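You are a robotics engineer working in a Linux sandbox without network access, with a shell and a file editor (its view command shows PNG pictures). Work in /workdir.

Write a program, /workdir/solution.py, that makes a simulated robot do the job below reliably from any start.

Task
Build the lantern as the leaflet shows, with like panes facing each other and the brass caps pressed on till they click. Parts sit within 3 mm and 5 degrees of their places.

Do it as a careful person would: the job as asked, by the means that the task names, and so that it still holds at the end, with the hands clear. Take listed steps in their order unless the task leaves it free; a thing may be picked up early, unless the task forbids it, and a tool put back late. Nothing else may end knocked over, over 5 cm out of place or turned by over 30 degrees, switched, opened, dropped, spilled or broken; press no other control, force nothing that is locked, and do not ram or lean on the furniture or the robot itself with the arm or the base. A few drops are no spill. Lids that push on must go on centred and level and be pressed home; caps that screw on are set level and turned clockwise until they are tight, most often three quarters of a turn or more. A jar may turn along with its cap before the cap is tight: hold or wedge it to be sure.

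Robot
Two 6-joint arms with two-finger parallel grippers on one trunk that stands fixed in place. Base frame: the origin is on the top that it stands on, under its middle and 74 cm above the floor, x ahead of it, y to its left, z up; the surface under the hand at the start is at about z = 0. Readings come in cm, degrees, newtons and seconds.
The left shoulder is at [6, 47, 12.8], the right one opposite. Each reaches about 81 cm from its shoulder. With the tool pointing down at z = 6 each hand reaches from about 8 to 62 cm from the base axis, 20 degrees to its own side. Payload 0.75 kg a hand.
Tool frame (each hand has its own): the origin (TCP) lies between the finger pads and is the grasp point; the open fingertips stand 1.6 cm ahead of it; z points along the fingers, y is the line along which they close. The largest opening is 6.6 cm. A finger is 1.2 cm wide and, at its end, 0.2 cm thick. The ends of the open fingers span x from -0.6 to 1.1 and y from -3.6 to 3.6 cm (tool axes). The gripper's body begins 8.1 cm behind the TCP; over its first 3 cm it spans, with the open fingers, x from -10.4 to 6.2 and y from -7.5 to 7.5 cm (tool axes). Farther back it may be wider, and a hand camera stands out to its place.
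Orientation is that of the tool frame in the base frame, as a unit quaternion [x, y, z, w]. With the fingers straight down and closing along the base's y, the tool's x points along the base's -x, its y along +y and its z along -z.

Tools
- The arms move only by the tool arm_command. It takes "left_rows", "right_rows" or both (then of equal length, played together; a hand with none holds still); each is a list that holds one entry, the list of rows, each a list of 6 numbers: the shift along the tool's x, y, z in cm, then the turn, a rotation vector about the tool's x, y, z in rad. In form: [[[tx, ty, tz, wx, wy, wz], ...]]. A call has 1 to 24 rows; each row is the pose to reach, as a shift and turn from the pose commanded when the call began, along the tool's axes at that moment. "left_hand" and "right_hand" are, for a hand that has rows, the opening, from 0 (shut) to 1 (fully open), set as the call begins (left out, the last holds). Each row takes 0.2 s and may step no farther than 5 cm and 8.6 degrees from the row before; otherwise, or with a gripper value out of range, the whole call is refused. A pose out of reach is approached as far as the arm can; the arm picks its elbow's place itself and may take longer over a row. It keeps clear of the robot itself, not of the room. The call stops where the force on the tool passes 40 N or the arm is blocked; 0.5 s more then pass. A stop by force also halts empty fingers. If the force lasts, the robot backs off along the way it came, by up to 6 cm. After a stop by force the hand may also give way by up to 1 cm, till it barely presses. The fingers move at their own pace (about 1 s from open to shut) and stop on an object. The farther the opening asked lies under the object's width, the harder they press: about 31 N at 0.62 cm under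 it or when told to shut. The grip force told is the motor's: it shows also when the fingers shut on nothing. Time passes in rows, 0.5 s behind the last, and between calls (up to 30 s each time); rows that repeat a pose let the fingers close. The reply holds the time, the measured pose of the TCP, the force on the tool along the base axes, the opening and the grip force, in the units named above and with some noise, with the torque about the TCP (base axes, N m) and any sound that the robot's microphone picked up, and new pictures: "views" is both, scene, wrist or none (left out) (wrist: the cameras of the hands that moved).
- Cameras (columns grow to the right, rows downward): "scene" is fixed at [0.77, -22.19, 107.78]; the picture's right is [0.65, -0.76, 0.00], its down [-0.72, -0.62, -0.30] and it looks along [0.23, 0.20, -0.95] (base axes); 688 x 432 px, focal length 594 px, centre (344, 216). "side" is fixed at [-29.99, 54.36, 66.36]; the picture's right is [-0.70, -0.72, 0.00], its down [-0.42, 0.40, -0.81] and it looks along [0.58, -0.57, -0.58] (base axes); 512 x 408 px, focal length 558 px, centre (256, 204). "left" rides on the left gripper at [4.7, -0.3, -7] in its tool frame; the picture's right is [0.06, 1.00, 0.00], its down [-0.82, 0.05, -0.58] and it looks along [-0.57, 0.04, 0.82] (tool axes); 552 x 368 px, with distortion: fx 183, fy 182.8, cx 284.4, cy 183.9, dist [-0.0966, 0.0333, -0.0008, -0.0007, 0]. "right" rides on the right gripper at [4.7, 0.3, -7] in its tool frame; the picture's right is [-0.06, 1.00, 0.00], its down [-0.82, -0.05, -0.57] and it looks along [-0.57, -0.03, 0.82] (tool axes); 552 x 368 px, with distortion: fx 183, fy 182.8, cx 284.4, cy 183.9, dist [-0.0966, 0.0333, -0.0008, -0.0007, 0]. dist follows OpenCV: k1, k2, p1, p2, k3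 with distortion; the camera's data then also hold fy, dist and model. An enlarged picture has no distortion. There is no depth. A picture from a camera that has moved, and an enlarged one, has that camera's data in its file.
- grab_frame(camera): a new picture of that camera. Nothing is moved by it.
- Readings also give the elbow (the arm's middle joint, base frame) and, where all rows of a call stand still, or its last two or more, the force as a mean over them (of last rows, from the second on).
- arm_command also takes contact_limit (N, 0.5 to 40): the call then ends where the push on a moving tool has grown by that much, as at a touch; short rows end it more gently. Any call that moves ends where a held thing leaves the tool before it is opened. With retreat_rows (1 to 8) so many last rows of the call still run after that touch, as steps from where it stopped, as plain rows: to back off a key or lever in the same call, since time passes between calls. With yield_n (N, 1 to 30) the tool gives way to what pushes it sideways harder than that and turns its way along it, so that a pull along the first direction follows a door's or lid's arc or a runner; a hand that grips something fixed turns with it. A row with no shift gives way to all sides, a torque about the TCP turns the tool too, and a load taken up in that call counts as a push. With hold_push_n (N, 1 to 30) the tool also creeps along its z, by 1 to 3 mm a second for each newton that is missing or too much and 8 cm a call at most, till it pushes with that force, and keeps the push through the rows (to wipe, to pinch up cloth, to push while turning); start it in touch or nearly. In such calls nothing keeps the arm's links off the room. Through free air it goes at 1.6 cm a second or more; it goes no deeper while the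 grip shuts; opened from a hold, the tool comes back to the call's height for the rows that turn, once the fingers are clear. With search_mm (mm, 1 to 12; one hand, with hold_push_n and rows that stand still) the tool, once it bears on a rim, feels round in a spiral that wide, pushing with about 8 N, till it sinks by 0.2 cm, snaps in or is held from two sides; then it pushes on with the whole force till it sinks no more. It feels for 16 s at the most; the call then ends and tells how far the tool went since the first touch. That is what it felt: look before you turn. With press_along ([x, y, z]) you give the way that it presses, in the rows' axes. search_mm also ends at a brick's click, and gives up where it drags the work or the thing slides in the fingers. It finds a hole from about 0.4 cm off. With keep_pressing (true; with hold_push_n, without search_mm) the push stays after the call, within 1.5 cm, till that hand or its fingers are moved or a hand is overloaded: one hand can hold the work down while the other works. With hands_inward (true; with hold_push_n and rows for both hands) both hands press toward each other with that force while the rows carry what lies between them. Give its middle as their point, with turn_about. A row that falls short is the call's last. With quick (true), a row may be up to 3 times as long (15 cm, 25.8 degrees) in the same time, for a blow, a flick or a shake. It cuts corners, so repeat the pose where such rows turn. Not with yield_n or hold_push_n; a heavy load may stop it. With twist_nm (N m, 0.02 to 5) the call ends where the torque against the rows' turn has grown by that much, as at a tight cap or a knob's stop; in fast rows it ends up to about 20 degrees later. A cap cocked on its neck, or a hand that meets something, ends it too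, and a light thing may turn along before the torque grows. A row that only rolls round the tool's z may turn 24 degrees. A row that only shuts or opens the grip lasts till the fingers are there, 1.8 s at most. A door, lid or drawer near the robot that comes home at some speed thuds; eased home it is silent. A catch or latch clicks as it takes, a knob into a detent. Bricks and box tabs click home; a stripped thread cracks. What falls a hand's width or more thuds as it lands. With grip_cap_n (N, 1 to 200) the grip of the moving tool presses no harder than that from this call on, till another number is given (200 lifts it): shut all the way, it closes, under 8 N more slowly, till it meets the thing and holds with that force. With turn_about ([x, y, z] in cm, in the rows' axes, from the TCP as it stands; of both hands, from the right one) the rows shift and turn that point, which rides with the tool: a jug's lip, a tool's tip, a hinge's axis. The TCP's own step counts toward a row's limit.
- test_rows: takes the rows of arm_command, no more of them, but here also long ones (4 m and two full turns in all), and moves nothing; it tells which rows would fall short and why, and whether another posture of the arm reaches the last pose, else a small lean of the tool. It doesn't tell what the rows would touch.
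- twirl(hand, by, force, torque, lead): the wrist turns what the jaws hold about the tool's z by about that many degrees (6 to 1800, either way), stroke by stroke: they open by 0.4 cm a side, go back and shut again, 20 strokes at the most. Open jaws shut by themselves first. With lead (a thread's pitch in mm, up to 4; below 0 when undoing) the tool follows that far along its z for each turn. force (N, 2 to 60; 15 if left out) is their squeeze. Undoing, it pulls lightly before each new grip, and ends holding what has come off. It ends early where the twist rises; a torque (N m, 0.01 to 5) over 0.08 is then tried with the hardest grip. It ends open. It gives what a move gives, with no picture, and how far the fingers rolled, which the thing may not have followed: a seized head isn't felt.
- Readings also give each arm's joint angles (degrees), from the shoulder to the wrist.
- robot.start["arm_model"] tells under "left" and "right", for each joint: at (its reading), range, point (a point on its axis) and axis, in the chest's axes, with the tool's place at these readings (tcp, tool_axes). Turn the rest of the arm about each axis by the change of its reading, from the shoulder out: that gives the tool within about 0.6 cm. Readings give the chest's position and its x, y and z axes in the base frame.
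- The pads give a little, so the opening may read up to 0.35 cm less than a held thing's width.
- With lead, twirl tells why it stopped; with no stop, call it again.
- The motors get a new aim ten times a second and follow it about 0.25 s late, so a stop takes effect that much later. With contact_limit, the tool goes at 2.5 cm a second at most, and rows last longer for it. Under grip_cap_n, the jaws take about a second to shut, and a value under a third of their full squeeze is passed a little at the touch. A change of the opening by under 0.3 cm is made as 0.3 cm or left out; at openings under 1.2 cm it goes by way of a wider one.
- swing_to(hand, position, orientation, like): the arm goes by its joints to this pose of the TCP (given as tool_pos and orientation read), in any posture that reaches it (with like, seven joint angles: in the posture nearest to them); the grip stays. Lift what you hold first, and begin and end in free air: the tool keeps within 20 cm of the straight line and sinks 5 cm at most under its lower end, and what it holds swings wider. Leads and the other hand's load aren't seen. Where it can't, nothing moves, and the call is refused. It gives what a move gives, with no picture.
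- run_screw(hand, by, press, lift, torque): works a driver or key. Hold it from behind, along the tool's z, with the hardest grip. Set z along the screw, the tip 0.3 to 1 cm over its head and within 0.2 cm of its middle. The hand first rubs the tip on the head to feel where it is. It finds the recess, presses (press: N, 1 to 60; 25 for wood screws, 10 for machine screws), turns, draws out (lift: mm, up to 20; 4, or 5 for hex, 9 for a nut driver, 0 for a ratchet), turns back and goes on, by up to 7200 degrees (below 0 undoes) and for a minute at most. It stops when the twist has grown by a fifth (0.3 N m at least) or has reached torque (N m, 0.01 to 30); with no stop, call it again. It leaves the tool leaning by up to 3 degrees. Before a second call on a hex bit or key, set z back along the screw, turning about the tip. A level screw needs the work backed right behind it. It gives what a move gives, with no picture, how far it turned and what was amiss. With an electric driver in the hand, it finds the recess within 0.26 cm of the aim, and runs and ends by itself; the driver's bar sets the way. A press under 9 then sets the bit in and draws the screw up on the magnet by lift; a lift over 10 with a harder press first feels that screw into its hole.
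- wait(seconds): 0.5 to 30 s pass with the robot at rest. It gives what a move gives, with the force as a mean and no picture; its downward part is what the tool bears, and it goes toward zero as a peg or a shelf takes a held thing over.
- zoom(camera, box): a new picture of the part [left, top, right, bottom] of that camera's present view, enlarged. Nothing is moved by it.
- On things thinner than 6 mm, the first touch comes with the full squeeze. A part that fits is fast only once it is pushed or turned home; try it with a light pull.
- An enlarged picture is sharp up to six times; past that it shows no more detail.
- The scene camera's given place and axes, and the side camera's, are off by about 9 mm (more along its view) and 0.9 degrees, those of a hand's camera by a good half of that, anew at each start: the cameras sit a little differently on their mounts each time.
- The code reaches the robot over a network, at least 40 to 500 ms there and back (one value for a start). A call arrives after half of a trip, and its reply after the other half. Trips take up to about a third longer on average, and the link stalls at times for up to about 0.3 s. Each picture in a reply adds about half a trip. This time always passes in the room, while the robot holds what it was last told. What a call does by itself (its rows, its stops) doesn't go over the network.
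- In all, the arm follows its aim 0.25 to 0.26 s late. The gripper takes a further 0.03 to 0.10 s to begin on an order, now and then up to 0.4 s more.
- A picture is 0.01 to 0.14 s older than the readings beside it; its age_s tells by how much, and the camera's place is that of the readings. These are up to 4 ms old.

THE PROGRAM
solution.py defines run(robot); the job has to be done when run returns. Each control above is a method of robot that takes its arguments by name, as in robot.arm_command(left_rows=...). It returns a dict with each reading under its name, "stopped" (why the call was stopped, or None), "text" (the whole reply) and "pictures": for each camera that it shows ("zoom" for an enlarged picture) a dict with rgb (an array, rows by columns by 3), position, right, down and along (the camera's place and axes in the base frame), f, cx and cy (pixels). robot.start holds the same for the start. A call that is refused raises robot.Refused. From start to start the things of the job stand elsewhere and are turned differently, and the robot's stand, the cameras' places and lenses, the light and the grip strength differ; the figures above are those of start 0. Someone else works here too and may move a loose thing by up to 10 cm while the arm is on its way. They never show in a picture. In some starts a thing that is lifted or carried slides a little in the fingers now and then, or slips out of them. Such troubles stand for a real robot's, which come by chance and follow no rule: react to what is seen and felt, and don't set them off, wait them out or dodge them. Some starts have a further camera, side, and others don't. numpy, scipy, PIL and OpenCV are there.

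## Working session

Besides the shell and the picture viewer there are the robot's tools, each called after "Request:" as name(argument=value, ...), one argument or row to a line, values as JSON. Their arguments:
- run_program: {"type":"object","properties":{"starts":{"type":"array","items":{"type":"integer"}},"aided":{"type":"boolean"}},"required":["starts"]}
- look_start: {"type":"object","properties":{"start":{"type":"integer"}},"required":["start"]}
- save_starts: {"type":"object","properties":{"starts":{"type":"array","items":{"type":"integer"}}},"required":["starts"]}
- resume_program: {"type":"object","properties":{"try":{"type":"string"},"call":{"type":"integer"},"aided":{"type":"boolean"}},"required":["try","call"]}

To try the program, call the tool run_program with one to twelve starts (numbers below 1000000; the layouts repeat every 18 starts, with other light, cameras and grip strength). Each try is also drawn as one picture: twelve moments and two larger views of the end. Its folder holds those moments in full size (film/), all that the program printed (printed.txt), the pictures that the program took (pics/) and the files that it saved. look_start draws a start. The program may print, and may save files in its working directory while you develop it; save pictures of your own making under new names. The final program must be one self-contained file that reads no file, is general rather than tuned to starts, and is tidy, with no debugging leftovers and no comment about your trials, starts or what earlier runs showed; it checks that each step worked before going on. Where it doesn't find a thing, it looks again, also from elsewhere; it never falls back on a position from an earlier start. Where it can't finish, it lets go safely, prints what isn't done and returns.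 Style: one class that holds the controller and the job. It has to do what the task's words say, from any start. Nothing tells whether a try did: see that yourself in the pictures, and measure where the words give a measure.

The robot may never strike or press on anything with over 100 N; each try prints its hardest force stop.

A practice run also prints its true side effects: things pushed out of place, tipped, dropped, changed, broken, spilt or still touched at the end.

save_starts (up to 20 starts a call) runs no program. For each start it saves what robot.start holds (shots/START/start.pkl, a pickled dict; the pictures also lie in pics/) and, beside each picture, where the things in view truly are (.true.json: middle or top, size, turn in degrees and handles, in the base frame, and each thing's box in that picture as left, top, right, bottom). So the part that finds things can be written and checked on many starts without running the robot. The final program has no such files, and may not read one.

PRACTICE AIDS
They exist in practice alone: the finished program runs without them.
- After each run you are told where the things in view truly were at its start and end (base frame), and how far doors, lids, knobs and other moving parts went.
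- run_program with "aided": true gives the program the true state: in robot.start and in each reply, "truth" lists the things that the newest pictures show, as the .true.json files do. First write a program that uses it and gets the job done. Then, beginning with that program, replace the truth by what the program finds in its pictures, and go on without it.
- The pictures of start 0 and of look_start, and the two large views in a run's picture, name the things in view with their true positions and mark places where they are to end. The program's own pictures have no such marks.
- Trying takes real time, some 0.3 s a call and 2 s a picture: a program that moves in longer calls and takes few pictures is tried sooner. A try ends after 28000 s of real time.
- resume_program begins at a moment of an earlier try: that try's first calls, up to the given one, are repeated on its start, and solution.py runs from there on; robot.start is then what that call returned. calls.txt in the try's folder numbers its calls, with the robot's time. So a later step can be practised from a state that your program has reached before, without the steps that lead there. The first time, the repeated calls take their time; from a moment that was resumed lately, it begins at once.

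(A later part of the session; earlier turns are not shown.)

```bash
cd /workdir && cat build.sh && ls src runs | head -100 && wc -l src/*.py
```

```text
#!/bin/bash
# build.sh [experiment file]: dev build; build.sh final: the clean program
cd /workdir
if [ "$1" = final ]; then cat src/[a-y]_*.py | grep -v '#D$' > solution.py; else cat src/[a-y]_*.py src/z_debug.py $1 > solution.py; fi
python3 -m py_compile solution.py && wc -l solution.py
runs:
002_start3
003_start0
004_start0
005_start0
006_start0
007_start0
008_start0
008_start1
008_start20
009_start0
009_start15
009_start17
009_start3
009_start5
009_start8
010_start0
010_start2
011_start0
012_start0
013_start0
014_start10
014_start13
014_start15
014_start17
014_start3
014_start5
015_start1
015_start10
015_start17
015_start3
015_start4
015_start5
016_start5
017_start5
018_start110
018_start114
018_start115
018_start116
018_start117
018_start119
018_start120
018_start121
018_start122
018_start123
018_start124
018_start125
019_start7
020_start200
020_start201
020_start202
020_start203
020_start204
020_start205
021_start200
021_start201
021_start202
021_start203
021_start204
021_start205
022_start201
023_start201
024_start201
025_start201
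026_start201
027_start201
028_start204
029_start119
030_start124
031_start119
032_start119
033_start206
033_start207
033_start208
034_start207
035_start119
036_start209
036_start210
036_start211
036_start212
036_start213
036_start214
036_start215
036_start216
036_start217
036_start218
036_start219
036_start220
037_start216
038_start216
039_start216
040_start221
040_start222
040_start223
040_start224
040_start225
040_start226
040_start227
040_start228
040_start229
   218 src/a_geometry.py
   115 src/b_kit.py
   248 src/c_edges.py
   138 src/d_arm.py
   259 src/e_control.py
   209 src/f_looking.py
   179 src/g_finding.py
   134 src/h_planning.py
   262 src/i_handling.py
   269 src/j_job.py
     4 src/y_run.py
   140 src/z_debug.py
  2175 total
```

```bash
cd /workdir && ./build.sh final && awk 'length>120' solution.py | wc -l && sed -n 1,600p solution.py
```

```text
2021 solution.py
0
"""Builds the lantern of the leaflet with two arms.

All places are kept in the board's frame: its origin lies on the table under the middle of the mat,
x points away from the robot and z up. Lengths are in cm and joint angles in degrees. Cameras and
parts are located by fitting the edges of a model of the kit to the pictures.
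"""
import itertools
from types import SimpleNamespace as Record

import cv2
import numpy as np
from scipy.spatial import ConvexHull
from scipy.spatial.transform import Rotation

HANDS = ("left", "right")
UP = np.array([0.0, 0.0, 1.0])


# ---------------------------------------------------------------- poses

def pose(rotation=None, position=(0, 0, 0)):
    T = np.eye(4)
    T[:3, 3] = position
    if rotation is not None:
        T[:3, :3] = rotation
    return T


def at(x, y, z, yaw=0.0):
    return pose(spin(2, yaw), (x, y, z))


def spin(axis, degrees):
    """Rotation matrices about the x, y or z axis (0, 1, 2), for one angle or an array of them."""
    angle = np.radians(degrees)
    i, j = (axis + 1) % 3, (axis + 2) % 3
    R = np.zeros(np.shape(angle) + (3, 3))
    R[..., axis, axis] = 1
    R[..., i, i] = R[..., j, j] = np.cos(angle)
    R[..., j, i] = np.sin(angle)
    R[..., i, j] = -R[..., j, i]
    return R


def inverse(T):
    return pose(T[:3, :3].T, -T[:3, :3].T @ T[:3, 3])


def apply(T, points):
    return np.asarray(points, float) @ T[:3, :3].T + T[:3, 3]


def shifted(T, shift):
    return pose(T[:3, :3], T[:3, 3] + shift)


def nudged(T, step):
    """T after a shift and a turn (a rotation vector, about T's origin), both in the outer axes."""
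    return pose(Rotation.from_rotvec(step[3:]).as_matrix() @ T[:3, :3], T[:3, 3] + step[:3])


def nudged_about(T, step, pivot):
    return nudged(pose(None, pivot), step) @ shifted(T, -pivot)


def nudged_against(T, step):
    """Where a camera at T must be to see the world as if that had taken the step about the camera."""
    R = Rotation.from_rotvec(-step[3:]).as_matrix()
    return pose(R @ T[:3, :3], T[:3, 3] - R @ step[:3])


def offset(A, B):
    """The step that nudges B to A; both may be stacks of poses."""
    turn = Rotation.from_matrix(A[..., :3, :3] @ np.swapaxes(B[..., :3, :3], -1, -2))
    return np.concatenate([A[..., :3, 3] - B[..., :3, 3], turn.as_rotvec()], -1)


def unit(v):
    return v / (np.linalg.norm(v, axis=-1, keepdims=True) + 1e-12)


def angle_between(a, b):
    return float(np.degrees(np.arccos(np.clip(unit(a) @ unit(b), -1, 1))))


def spread(shift, turn, axes=np.eye(3)):
    """Covariance of a pose from its standard deviations (cm, degrees) along the given axes."""
    deviations = np.r_[np.broadcast_to(shift, 3), np.radians(np.broadcast_to(turn, 3))]
    A = np.kron(np.eye(2), axes) * deviations
    return A @ A.T


def leaning(azimuth, lean, roll=0.0):
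    """Tool axes that point down, leaning towards the azimuth; at roll 0 the camera is the low side."""
    return spin(2, azimuth) @ spin(1, 180.0 - lean) @ spin(2, roll)


def about(covariance, lever):
    """The covariance of a pose that shifts and turns about a point; its origin lies `lever` from there."""
    carry = np.eye(6)
    carry[:3, 3:] = np.cross(np.eye(3), lever).T
    return carry @ covariance @ carry.T


# ---------------------------------------------------------------- shapes

def hull(points):
    """A convex solid: its planes, and its edges as rows of both ends, both normals and sharpness."""
    points = np.asarray(points, float)
    h = ConvexHull(points)
    edges = []
    for i, neighbours in enumerate(h.neighbors):
        for k, j in enumerate(neighbours):
            n, m = h.equations[i, :3], h.equations[j, :3]
            if i < j and n @ m < 0.9999:
                a, b = points[np.delete(h.simplices[i], k)]
                edges.append(np.r_[a, b, n, m, n @ m < 0.6])
    centre = (points.min(0) + points.max(0)) / 2
    return Record(planes=np.unique(h.equations.round(6), axis=0), edges=np.array(edges), centre=centre,
                  radius=np.linalg.norm(points - centre, axis=1).max())


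def box(xs, ys, zs, bevel=0.0):
    corners = np.array(list(itertools.product(xs, ys, zs)), float)
    inward = np.sign(corners.mean(0) - corners) * bevel
    return hull(np.unique(np.vstack([corners + inward * (1 - keep) for keep in np.eye(3)]), axis=0))


def ring(radius, z, centre=(0, 0), sides=28):
    a = (np.arange(sides) + 0.5) * 2 * np.pi / sides
    radius = radius * 2 / (1 + np.cos(np.pi / sides))
    return np.c_[centre[0] + radius * np.cos(a), centre[1] + radius * np.sin(a), np.full(sides, z)]


def square(half, z, centre=(0, 0)):
    return np.array([[centre[0] + i * half, centre[1] + j * half, z] for i, j in CORNERS])


def turned(*profile, sides=28):
    """A convex solid of revolution about z from pairs of radius and height."""
    return hull(np.vstack([ring(r, z, sides=sides) for r, z in profile]))


def lines(points, normal=UP, closed=True):
    """Edges that are drawn on a face, like the rim of a hole."""
    points = np.asarray(points, float)
    ends = zip(points, np.roll(points, -1, 0)) if closed else zip(points[:-1], points[1:])
    return np.array([np.r_[a, b, normal, normal, 1] for a, b in ends])


def along_edges(edges, counts):
    """Points spread evenly over the edges, and the index of the edge that each lies on."""
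    index = np.repeat(np.arange(len(edges)), counts)
    share = (np.arange(len(index)) - np.repeat(np.cumsum(counts) - counts, counts) + 0.5) / counts[index]
    return edges[index, :3] + share[:, None] * (edges[index, 3:6] - edges[index, :3]), index


def shape(solids, marks=(), grain=0.7):
    """Convex solids and marks on them, with points on their edges for clearance checks."""
    edges = np.vstack([s.edges for s in solids])
    counts = np.ceil(np.linalg.norm(edges[:, 3:6] - edges[:, :3], axis=1) / grain).astype(int)
    points = np.vstack([edges[:, :3], along_edges(edges, counts)[0]])
    points = points[np.unique((points * 2 / grain).round(), axis=0, return_index=True)[1]]
    centre = (points.min(0) + points.max(0)) / 2
    return Record(solids=solids, edges=np.vstack([edges, *marks]), points=points, centre=centre,
                  radius=np.linalg.norm(points - centre, axis=1).max())


def depth_outside(solid, points):
    """How far the points lie outside the solid; never more than their true distance."""
    return (points @ solid.planes[:, :3].T + solid.planes[:, 3]).max(-1)


def hidden(eye, points, bodies, grown=-0.03):
    """Which of the points lie behind or within one of the bodies, grown by so much, seen from the eye."""
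    result = np.zeros(len(points), bool)
    for body in bodies:
        into = inverse(body.T)
        start, rays = apply(into, eye), (points - eye) @ into[:3, :3].T
        lengths = (rays * rays).sum(1)
        for solid in body.shape.solids:
            share = np.clip(rays @ (solid.centre - start) / lengths, 0, 1)
            miss = ((start + share[:, None] * rays - solid.centre) ** 2).sum(1)
            near = np.flatnonzero((miss < (solid.radius + grown) ** 2) & ~result)
            height = solid.planes[:, :3] @ start + solid.planes[:, 3] - grown
            if len(near) and height.max() > 0:
                rate = rays[near] @ solid.planes[:, :3].T + 1e-12
                crossing = -height / rate
                enter = np.where(rate < 0, crossing, 0).max(1)
                result[near] = np.maximum(enter, 0) < np.minimum(np.where(rate > 0, crossing, 1).min(1), 1)
    return result


def floor_under(points, bodies):
    """The height of the highest surface of the bodies that is below each point or round it."""
    floor = np.zeros(len(points))
    for body in bodies:
        for solid in body.shape.solids:
            normals = solid.planes[:, :3] @ body.T[:3, :3].T
            rise = normals[:, 2] + 1e-9
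            z = (normals @ body.T[:3, 3] - solid.planes[:, 3] - points[:, :2] @ normals[:, :2].T) / rise
            top, bottom = z[:, rise > 0].min(1), z[:, rise < 0].max(1)
            floor = np.where((bottom < top) & (bottom < points[:, 2]), np.maximum(floor, top), floor)
    return floor


def let_down(shape, T, floors):
    """The pose in which a shape at T comes to lie on the floors, tipped as they make it."""
    for _ in range(3):
        points, centre = apply(T, shape.points), apply(T, shape.centre)
        lifts = floor_under(points + 3 * UP, floors) - points[:, 2]
        planes = ConvexHull(np.c_[(points - centre)[:, :2], lifts], qhull_options="QJ").equations
        planes = planes[planes[:, 2] > 0.1]
        heights = -planes[:, 3] / planes[:, 2]
        T = nudged_about(T, np.r_[0, 0, heights.min(), np.cross(UP, planes[heights.argmin(), :3])], centre)
    return T


# ---------------------------------------------------------------- the kit

CORNERS = ((-1, -1), (1, -1), (1, 1), (-1, 1))
BOARD_TOP, MAT_TOP = 1.4, 1.6
BASE_HEIGHT, SOCKET_DEPTH, RECESS_DEPTH, POST_PITCH = 2.6, 1.6, 1.6, 5.0
POST_HEIGHT, PIN_HEIGHT, PANE_HEIGHT, FRAME_HEIGHT, PLUG_HEIGHT = 10.5, 2.3, 10.4, 1.4, 0.8
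POST_RACK = [at(8.5, y, 3.2) for y in (16.5, 23.0, 29.5, 36.0)]
PANE_RACK = [at(7.5, y, 1.4) for y in (-16.5, -22.7, -28.9, -35.1)]
FRAME_REST = at(-5.5, 28.0, 2.3)
RACK_DEPTH = 1.6


def post_shape():
    """The origin lies in the post's shoulder; the grooves are in its +x and -y faces."""
    tenon = hull(np.vstack([square(0.71, 0), square(0.71, -1.42), square(0.53, -SOCKET_DEPTH)]))
    pin = turned((0.45, POST_HEIGHT), (0.45, POST_HEIGHT + 1.7), (0.18, POST_HEIGHT + PIN_HEIGHT), sides=16)
    grooves = []
    for R in (np.eye(3), spin(2, -90)):
        grooves += [lines([R @ (1.1, y, z) for z in (0, POST_HEIGHT)], R[:, 0], False) for y in (-0.35, 0.35)]
        notch = ((1.1, -0.35), (0.55, -0.35), (0.55, 0.35), (1.1, 0.35))
        grooves.append(lines([R @ (x, y, POST_HEIGHT) for x, y in notch], closed=False))
    return shape([box((-1.1, 1.1), (-1.1, 1.1), (0, POST_HEIGHT)), tenon, pin], grooves)


def flip(degrees):
    """A pane's turn in its own plane, about its middle."""
    return pose(spin(1, degrees), (0, 0, PANE_HEIGHT / 2)) @ at(0, 0, -PANE_HEIGHT / 2)


def corner_places(pitch=POST_PITCH):
    return [(i * pitch, j * pitch) for i, j in CORNERS]


SHAPES = {
    "board": shape([box((-14.5, 14.5), (-40, 40), (0, BOARD_TOP)),
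                    box((-9.5, 9.5), (-9.5, 9.5), (BOARD_TOP, MAT_TOP)),
                    box((6.5, 10.5), (13.75, 38.75), (BOARD_TOP, 3.2)),
                    box((2.0, 13.0), (-37.5, -14.1), (BOARD_TOP, 3.0)),
                    box((-11.5, -10.5), (20, 36), (BOARD_TOP, 2.3)), box((-0.5, 0.5), (20, 36), (BOARD_TOP, 2.3))],
                   [lines(square(0.765, 3.2, T[:2, 3])) for T in POST_RACK], grain=1.5),
    "base": shape([box((-7, 7), (-7, 7), (0, BASE_HEIGHT))],
                  [lines(square(0.765, BASE_HEIGHT, c)) for c in corner_places()]
                  + [lines(ring(2.09, BASE_HEIGHT))]),
    "post": post_shape(),
    "pane": shape([box((-4.35, 4.35), (-0.3, 0.3), (0, PANE_HEIGHT))]),
    "frame": shape([box((-6.8, 6.8), (-6.8, 6.8), (0, FRAME_HEIGHT))],
                   [lines(ring(0.55, FRAME_HEIGHT, c, 12)) for c in corner_places()]
                   + [lines(ring(3.05, FRAME_HEIGHT))]),
    "candle": shape([turned((2.0, 0), (2.0, 4.0)), turned((0.25, 4.0), (0.45, 4.7), (0.1, 5.9), sides=12)]),
    "cap": shape([turned((0.9, 0), (0.9, 1.25), (0.78, 1.6), (0.5, 1.87), (0.15, 2.0))], grain=0.4),
    "lid": shape([turned((2.7, 0), (2.9, 0.3), (2.9, PLUG_HEIGHT)), turned((3.7, PLUG_HEIGHT), (3.7, 1.4), (1.0, 2.0)),
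                  turned((1.0, 2.0), (1.0, 4.0), (0.8, 4.2))]),
    "lantern": shape([box((-7, 7), (-7, 7), (0, BASE_HEIGHT + POST_HEIGHT + FRAME_HEIGHT))]),
    "leaflet": shape([hull([(x, y, z) for x, z in ((0, 0), (14.5, 27), (25, 0)) for y in (-20.7, 20.7)])], grain=1.5),
}
TABLE = shape([box((-90, 90), (-110, 110), (-5, 0))], grain=50)

# How each kind of part is held: the pads' points on it with the azimuths that the tool may lean
# towards (None: any), how far ahead of the TCP they touch, its width there, the opening on the way
# to it and from it, how far the fingers draw back, how far it sinks into its place, and its mass.
SQUARE = (0, 90, 180, 270)
HANDLING = {
    "candle": Record(pads=[((0, 0, 3.25), None)], ahead=0.5, width=4.0, wide=6.4, loose=5.2, back=5.0,
                     sink=RECESS_DEPTH, mass=0.04),
    "post": Record(pads=[((0, 0, z), SQUARE) for z in (5.7, 7.7, 8.9)], ahead=0.4, width=2.2, wide=4.2, loose=3.6,
                   back=7.5, sink=SOCKET_DEPTH, mass=0.035),
    "pane": Record(pads=[((x, 0, z), (0, 180)) for x in (0, -1.2, 1.2, -2.2, 2.2) for z in (7.3, 8.3, 9.3)]
                   + [((3.25 * side, 0, z), (90 + 90 * side,)) for side in (-1, 1) for z in (9.3, 8, 6.7, 5.4)],
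                   ahead=0.8, width=0.6, wide=2.8, loose=1.8, back=6.0, sink=POST_HEIGHT, mass=0.06),
    "face": Record(pads=[((0, 0, 0.8), None)], ahead=1.6, wide=4.5, loose=4.5, back=3.0, sink=0),
    "frame": Record(pads=[(spin(2, a) @ (4.925, 0, 0.7), (a - 90, a + 90)) for a in SQUARE], ahead=0.4, width=3.75,
                    wide=5.8, loose=4.8, back=4.5, sink=PIN_HEIGHT, mass=0.11),
    "cap": Record(pads=[((0, 0, 1.0), None)], ahead=1.0, width=1.8, wide=3.8, loose=3.0, back=3.5,
                  sink=PIN_HEIGHT - FRAME_HEIGHT, mass=0.03),
    "dome": Record(pads=[((0, 0, 2.5), None)], ahead=1.6, wide=0.45, loose=0.45, back=2.5, sink=0),
    "lid": Record(pads=[((0, 0, 3.2), None)], ahead=0.8, width=2.0, wide=4.4, loose=3.4, back=4.0,
                  sink=PLUG_HEIGHT, mass=0.04),
}
FIRM_HOLD = 7.5  # Where a tall part is best held: it has length to slide, and the hand stays above the rest.
FALLEN_AHEADS = {"post": [1.0], "candle": [0.5, 1.3]}  # Lying parts are held nearer the fingertips for room.
ROUND = ("candle", "cap", "lid")
FLOORS = ("table", "board", "base", "frame")

# What gives each kind of part away: its tint, the tilts at which it comes to rest, and points that have the tint.
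LOOKS = {
    "candle": Record(tint="white", tilts=(0, 90),
                     points=np.vstack([ring(r, z, sides=8) for r in (0.8, 1.4) for z in (2.2, 3.6)])),
    "post": Record(tint="brass", tilts=(90,),
                   points=np.vstack([ring(0.2, POST_HEIGHT + z, sides=4) for z in (0.5, 1.0, 1.5)])),
    "pane": Record(tint=None, tilts=(90,),
                   points=np.array(list(itertools.product((-3, -1, 1, 3), (0,), (1.7, 4, 6.4, 8.7))))),
    "frame": Record(tint=None, tilts=(0,), points=square(5, 0.7)),
    "cap": Record(tint="brass", tilts=(0, 90), points=np.vstack([ring(0.6, z, sides=8) for z in (0.3, 0.9, 1.4)])),
    "lid": Record(tint="orange", tilts=(0, 22), points=np.vstack([ring(0.6, z, sides=8) for z in (2.8, 3.7)])),
}


def new_part(kind, T=None):
    return Record(kind=kind, shape=SHAPES[kind], T=T, placed=False, lost=T is None, misses=[], haunts=[],
                  tint=LOOKS[kind].tint if kind in LOOKS else None)


def shade_chart():
< truncated 51 characters >e table round it, and how bright they are."""
    x, y = [a.ravel() for a in np.meshgrid(np.arange(-19.2, 16.5, 1.9), np.arange(-44.65, 45, 1.9))]
    z, shade = np.zeros(len(x)), np.full(len(x), 0.6)
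    tops = (((-14.5, 14.5, -40, 40), BOARD_TOP, 1.0), ((-9.5, 9.5, -9.5, 9.5), MAT_TOP, 0.15),
            ((-7, 7, -7, 7), 4.2, 0.35), ((6.5, 10.5, 13.75, 38.75), 3.2, 0.2),
            ((2, 13, -37.5, -14.1), 3.0, 0.2), ((-12.3, 1.3, 21.2, 34.8), 3.7, 1.0))
    for (x0, x1, y0, y1), top, value in tops:
        within = (x > x0) & (x < x1) & (y > y0) & (y < y1)
        z[within], shade[within] = top, value
    return np.c_[x, y, z], shade.astype(np.float32)


# ---------------------------------------------------------------- edges in pictures

def make_view(picture, T, covariance):
    """An undistorted picture with the pose of its camera and the covariance of that pose."""
    rgb = picture["rgb"]
    return Record(rgb=rgb, image=cv2.GaussianBlur(np.sqrt(rgb.astype(np.float32) + 4), (0, 0), 0.7),
                  f=picture["f"], centre=np.array([picture["cx"], picture["cy"]], float),
                  size=np.array(rgb.shape[1::-1]), T=T, covariance=covariance, maps={}, blockers=[], riders=[])


def camera_pose(picture):
    u, _, vt = np.linalg.svd(np.array([picture["right"], picture["down"], picture["along"]]).T)
    return pose(u @ vt, picture["position"])


def project(view, points):
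    local = (points - view.T[:3, 3]) @ view.T[:3, :3]
    return local[..., :2] / np.maximum(local[..., 2:], 0.1) * view.f + view.centre


def in_picture(view, points, border=4):
    uv = project(view, points)
    ahead = (points - view.T[:3, 3]) @ view.T[:3, 2] > 1
    return ahead & ((uv > border) & (uv < view.size - border)).all(-1)


def unseen(view, points, bodies):
    """Which points are hidden by the bodies, by the view's own blockers or by what rides with its camera."""
    riders = [Record(shape=b.shape, T=view.T @ b.T) for b in view.riders]
    return hidden(view.T[:3, 3], points, bodies + view.blockers + riders)


def visible_edges(view, body, bodies, step=6.0, border=4):
    """Points on the body's outline and sharp edges that the view shows, and the edges' directions.

    Both are in the body's frame, and the points lie about step pixels apart.
    """
    edges = body.shape.edges
    eye = apply(inverse(body.T), view.T[:3, 3])
    sight = eye - edges[:, :3]
    front, other = (sight * edges[:, 6:9]).sum(1) > 0, (sight * edges[:, 9:12]).sum(1) > 0
    edges = edges[(front != other) | (front & (edges[:, 12] > 0))]
    lengths = np.linalg.norm(edges[:, 3:6] - edges[:, :3], axis=1)
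    points, index = along_edges(edges, np.ceil(lengths / 0.04).astype(int))
    directions = unit(edges[:, 3:6] - edges[:, :3])[index]
    world = apply(body.T, points)
    stride = project(view, world + 0.04 * directions @ body.T[:3, :3].T) - project(view, world)
    run = np.cumsum(np.linalg.norm(stride, axis=1) * in_picture(view, world, border)) // step
    keep = np.flatnonzero(np.diff(run, prepend=0) > 0)
    keep = keep[~unseen(view, world[keep], bodies)]
    return points[keep], directions[keep]


def edge_geometry(view, T, points, directions):
    """World points, their pixels, the edges' normals in the picture and how a shift moves them across."""
    world = apply(T, points)
    uv = project(view, world)
    tangent = unit(project(view, world + 0.01 * directions @ T[:3, :3].T) - uv)
    normal = np.c_[-tangent[:, 1], tangent[:, 0]]
    depth = np.maximum((world - view.T[:3, 3]) @ view.T[:3, 2], 0.1)
    across = np.c_[normal * view.f, -(normal * (uv - view.centre)).sum(1)] / depth[:, None]
    return world, uv, normal, across @ view.T[:3, :3].T


def nearest_edge(view, uv, normal, reach):
    """Distance along the normal to the likeliest edge within about reach pixels, and its strength."""
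    span = int(2 * reach + 2)
    across, along = np.arange(-span - 1, span + 2), np.arange(-2.0, 3.0)
    tangent = np.c_[normal[:, 1], -normal[:, 0]]
    grid = (uv[:, None, None] - 0.5 + across[:, None, None] * normal[:, None, None]
            + along[:, None] * tangent[:, None, None]).astype(np.float32).reshape(len(uv), -1, 2)
    colours = cv2.remap(view.image, grid[..., 0], grid[..., 1], cv2.INTER_LINEAR, borderMode=cv2.BORDER_REPLICATE)
    colours = colours.reshape(len(uv), len(across), len(along), 3).mean(2)
    slope = np.sqrt(((colours[:, 2:] - colours[:, :-2]) ** 2).mean(2)) / 2
    before, peak, after = slope[:, :-2], slope[:, 1:-1], slope[:, 2:]
    distance = across[2:-2] + np.clip((before - after) / np.minimum(before - 2 * peak + after, -1e-6) / 2, -1, 1)
    strength = ((peak > before) & (peak >= after) & (peak > 0.06)) * peak / (peak + 0.25)
    best = np.arange(len(uv)), (strength * np.exp(-0.5 * (distance / reach) ** 2)).argmax(1)
    return distance[best], strength[best]


def colour_terms(rgb):
    """Logarithms of the green, and of the red and the blue as shares of the green."""
    logs = np.log(rgb.astype(np.float32) + 6)
    return logs[..., [1, 0, 2]] - logs[..., 1:2] * np.float32((0, 1, 1))


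def tinted(view, tint, board_colour):
    """The pixels of a tint, judged against the colour that the board has in this camera."""
    if tint not in view.maps:
        light, red, blue = np.moveaxis(colour_terms(cv2.blur(view.rgb, (3, 3))) - board_colour, -1, 0)
        warm, reddish = blue < -0.28, red > 0.2 + 0.17 * np.minimum(-blue, 1)
        view.maps.update(brass=warm & ~reddish, orange=warm & reddish, teal=(red < -0.4) & (light > -2),
                         white=(blue > 0.1) & (red < -0.05) & (light > -0.15))
    return view.maps[tint]


def edge_maps(view, level):
    """Edge strength for eight directions of the normal, in the picture halved `level` times."""
    if level not in view.maps:
        image = view.image
        for _ in range(level):
            image = cv2.resize(cv2.GaussianBlur(image, (3, 3), 0), None, fx=0.5, fy=0.5, interpolation=cv2.INTER_AREA)
        gx, gy = cv2.Sobel(image, -1, 1, 0, scale=1 / 8), cv2.Sobel(image, -1, 0, 1, scale=1 / 8)
        xx, xy, yy = [cv2.transform(a * b, np.full((1, 3), 1 / 3)) for a, b in ((gx, gx), (gx, gy), (gy, gy))]
        maps = []
        for a in np.arange(8) * np.pi / 8:
            c, s = float(np.cos(a)), float(np.sin(a))
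            across = np.maximum(c * c * xx + 2 * c * s * xy + s * s * yy, 0)
            m = np.maximum(np.sqrt(across) - 1.5 * np.sqrt(np.maximum(xx + yy - across, 0)), 0)
            maps.append(cv2.GaussianBlur((255 * m / (m + 0.4)).astype(np.uint8), (3, 3), 0))
        view.maps[level] = np.array(maps)
    return view.maps[level]


def pixels_after(view, points, pivot, steps):
    """Where the points would show after each of the steps, which turn about the pivot."""
    R = view.T[:3, :3].T @ Rotation.from_rotvec(steps[:, 3:]).as_matrix()
    origin = (pivot + steps[:, :3] - view.T[:3, 3]) @ view.T[:3, :3]
    local = R.astype(np.float32) @ (points - pivot).T.astype(np.float32) + origin[:, :, None].astype(np.float32)
    return local[:, :2] * (view.f / np.maximum(local[:, 2:], 0.1)) + view.centre[:, None].astype(np.float32)


def cells(image, uv):
    """Rows and columns for stacks of pixel places, and which of them lie in the image."""
    u, v = uv.astype(np.int32).transpose(1, 0, 2)
    inside = (u >= 0) & (u < image.shape[-1]) & (v >= 0) & (v < image.shape[-2])
    return v * inside, u * inside, inside


def breed(score, covariance, rng, tries=2000):
    """The best step by score(steps, scatter): steps are drawn, and the best scattered ever less."""
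    values, vectors = np.linalg.eigh(covariance)
    root = vectors * np.sqrt(np.maximum(values, 0))
    draws = rng.normal(size=(tries, 6)) * rng.uniform(0.5, 1.5, (tries, 1))
    draws[0] = 0
    for scatter in (0.4, 0.25, 0.15, 0.08, 0.04, 0.0):
        total = score(draws @ root.T, scatter) * (1 - 0.005 * (draws ** 2).sum(1))
        best = draws[np.argsort(-total)[:40]]
        draws = np.vstack([best, np.repeat(best, 20, 0) + scatter * rng.normal(size=(800, 6))])
    return root @ best[0]


def search_edges(groups, pivot, covariance, rng):
    """The step that best lays edge points on edges. A group is a view, points and their normals."""
    groups = [(view, points, np.round(np.arctan2(n[:, 1], n[:, 0]) * 8 / np.pi).astype(int) % 8)
              for view, points, n in groups if len(points)]
    if not groups:
        return np.zeros(6)
    sample = rng.multivariate_normal(np.zeros(6), covariance, 60)
    widths = [np.median(pixels_after(view, points, pivot, sample).std(0).max(0)) for view, points, _ in groups]

    def score(steps, scatter):
        total = np.zeros(len(steps))
        for (view, points, direction), width in zip(groups, widths):
            level = int(np.clip(np.round(np.log2(0.4 * scatter * width + 1e-3)), 0, 3))
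            maps = edge_maps(view, level)
            row, column, inside = cells(maps, pixels_after(view, points, pivot, steps) / 2 ** level)
            total += np.where(inside, maps[direction, row, column], 15).sum(1)
        return total

    return breed(score, covariance, rng)


def search_shades(view, points, shades, pivot, covariance, rng):
    """The step that best makes the picture's brightness at the points follow their expected shades."""
    grey = view.image[..., :2].mean(2)
    blurred = {size: cv2.GaussianBlur(grey, (0, 0), size) for size in (2, 6)}
    uv = np.stack(np.meshgrid(*[np.arange(4, n + 8, 8) for n in view.size]), -1)
    rays = np.c_[(uv.reshape(-1, 2) - view.centre) / view.f, np.ones(uv.size // 2)]
    covered = hidden(np.zeros(3), 20 * rays, view.riders).reshape(uv.shape[:2])
    covered = cv2.dilate(covered.astype(np.uint8), np.ones((3, 3), np.uint8)) > 0

    def score(steps, scatter):
        row, column, inside = cells(grey, pixels_after(view, points, pivot, steps))
        inside &= ~covered[row // 8, column // 8]
        weight = inside.astype(np.float32) / np.maximum(inside.sum(1, keepdims=True), 1)
        found = blurred[6 if scatter > 0.2 else 2][row, column]
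        a, b = [x - (x * weight).sum(1, keepdims=True) for x in (found, shades)]
        agreement = (a * b * weight).sum(1) / np.sqrt((a * a * weight).sum(1) * (b * b * weight).sum(1) + 1e-6)
        return np.maximum(agreement, 0) * inside.mean(1) ** 0.25

    return breed(score, covariance, rng, 3000)


def search_silhouette(charts, T, covariance, rng):
    """The pose near T in which a pane best covers its charts: views with how much each cell speaks for it."""
    points = apply(T, [(x, 0.25 * (-1) ** (i + k), z) for i, x in enumerate(np.linspace(-3.8, 3.8, 7))
                       for k, z in enumerate(np.linspace(0.55, PANE_HEIGHT - 0.55, 8))])
    middle = points.mean(0)

    def score(steps, scatter):
        normals, total = Rotation.from_rotvec(steps[:, 3:]).apply(T[:3, 1]), 1
        for view, chart in charts:
            row, column, inside = cells(chart, pixels_after(view, points, middle, steps) / 4)
            sights = middle + steps[:, :3] - view.T[:3, 3]
            area = (abs((normals * unit(sights)).sum(1)) + 0.1) / ((sights ** 2).sum(1) + 100)
            total += (chart[row, column] * inside).mean(1) * area
        return np.maximum(total, 0)

    step = breed(score, covariance, rng)
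    return nudged_about(T, step, middle), score(step[None], 0)[0]


def adjust(views, bodies, free, reaches=(4, 3, 2, 1.5, 1.2)):
    """Fits the views' poses and those of the free bodies together to the edges in the pictures.

    Each of them has a pose T to start from and a prior with a covariance. They get their new T and
    its covariance `fitted`; each body gets the share of its edges that were found, and their number.
    """
    movers = views + free
    block = {id(m): slice(6 * k, 6 * k + 6) for k, m in enumerate(movers)}
    prior = np.zeros((6 * len(movers),) * 2)
    for m in movers:
        prior[block[id(m)], block[id(m)]] = np.linalg.inv(m.covariance + spread(1e-3, 1e-3))
    for turn, reach in enumerate(reaches):
        if turn in (0, 2):
            seen = [(v, b, *visible_edges(v, b, bodies)) for v in views for b in bodies]
            seen = [entry for entry in seen if len(entry[2])]
        terms = []
        for view, body, points, directions in seen:
            world, uv, normal, across = edge_geometry(view, body.T, points, directions)
            J = np.zeros((len(uv), len(prior)))
            for m, sign in ((view, -1), (body, 1)):
                if id(m) in block:
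                    J[:, block[id(m)]] = sign * np.c_[across, np.cross(world - m.T[:3, 3], across)]
            slack = np.hypot(0.6, 0.03 * np.linalg.norm(across, axis=1))
            terms.append((J, *nearest_edge(view, uv, normal, reach), slack))
        H, step = prior, np.zeros(len(prior))
        if terms:
            J, distance, strength, slack = [np.concatenate(column) for column in zip(*terms)]
            pull = prior @ np.concatenate([offset(m.prior, m.T) for m in movers])
            for _ in range(4):
                weight = 0.3 * strength / slack ** 2 / (1 + ((distance - J @ step) / (reach * slack)) ** 2) ** 2
                H = prior + J.T @ (J * weight[:, None])
                step = np.linalg.solve(H, pull + J.T @ (weight * distance))
        for m in movers:
            m.T = nudged(m.T, step[block[id(m)]])
    fitted = np.linalg.inv(H)
    for m in movers:
        m.fitted = fitted[block[id(m)], block[id(m)]]
    for m in views + bodies:
        found = [strength * (abs(distance - J @ step) < 1.5 * slack)
                 for (J, distance, strength, slack), (v, b, _, _) in zip(terms, seen) if m is v or m is b]
        m.count = sum(map(len, found))
        m.match = sum(f.sum() for f in found) / max(m.count, 1)


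# ---------------------------------------------------------------- the arms

SHOULDER = np.array([6.0, 47.0, 12.8])
UPPER_ARM, FOREARM, WRIST_TO_TCP = np.array([5.955, 0.0, 30.0]), 30.0, 19.98
JOINT_RANGE = np.array([[-110, -70, 24, -125, 12, -170], [110, 66, 165, 125, 122, 170]], float)
HOME = np.array([-8.0, -32.0, 118.0, 0.0, 72.0, 0.0])
FULL_OPENING = 6.6
STIFFNESS = np.array([0.75, 3.6, 3.6, 1.0, 1.0, 1.0])  # N m per degree
HAND_CENTRE = np.array([-1.5, 0.0, -13.0])

# Weight and friction keep each joint behind its aim. The factors of `lead_terms` are learnt while
# the arms move; they start from these values and deviations.
LEAD_FACTORS = np.array([[0.02, 0, 0.13, 0], [0.17, -0.0305, 0.28, 0.0164], [-0.05, -0.013, 0.25, 0.006],
                         [0.03, -0.045, 0.11, 0], [0.02, -0.038, 0.13, 0], [0, 0, 0.06, 0]])
LEAD_DEVIATIONS = np.array([[0.05, 0, 0.05, 0], [0.2, 0.008, 0.15, 0.005], [0.15, 0.006, 0.1, 0.004],
                            [0.06, 0.015, 0.05, 0.005], [0.06, 0.015, 0.05, 0.005], [0.05, 0.01, 0.04, 0]])

# An arm's calibration: joint offsets, sag of shoulder and elbow, then the shift and turn of the
# arm's foot and of its camera. These are their deviations before anything has been seen.
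```

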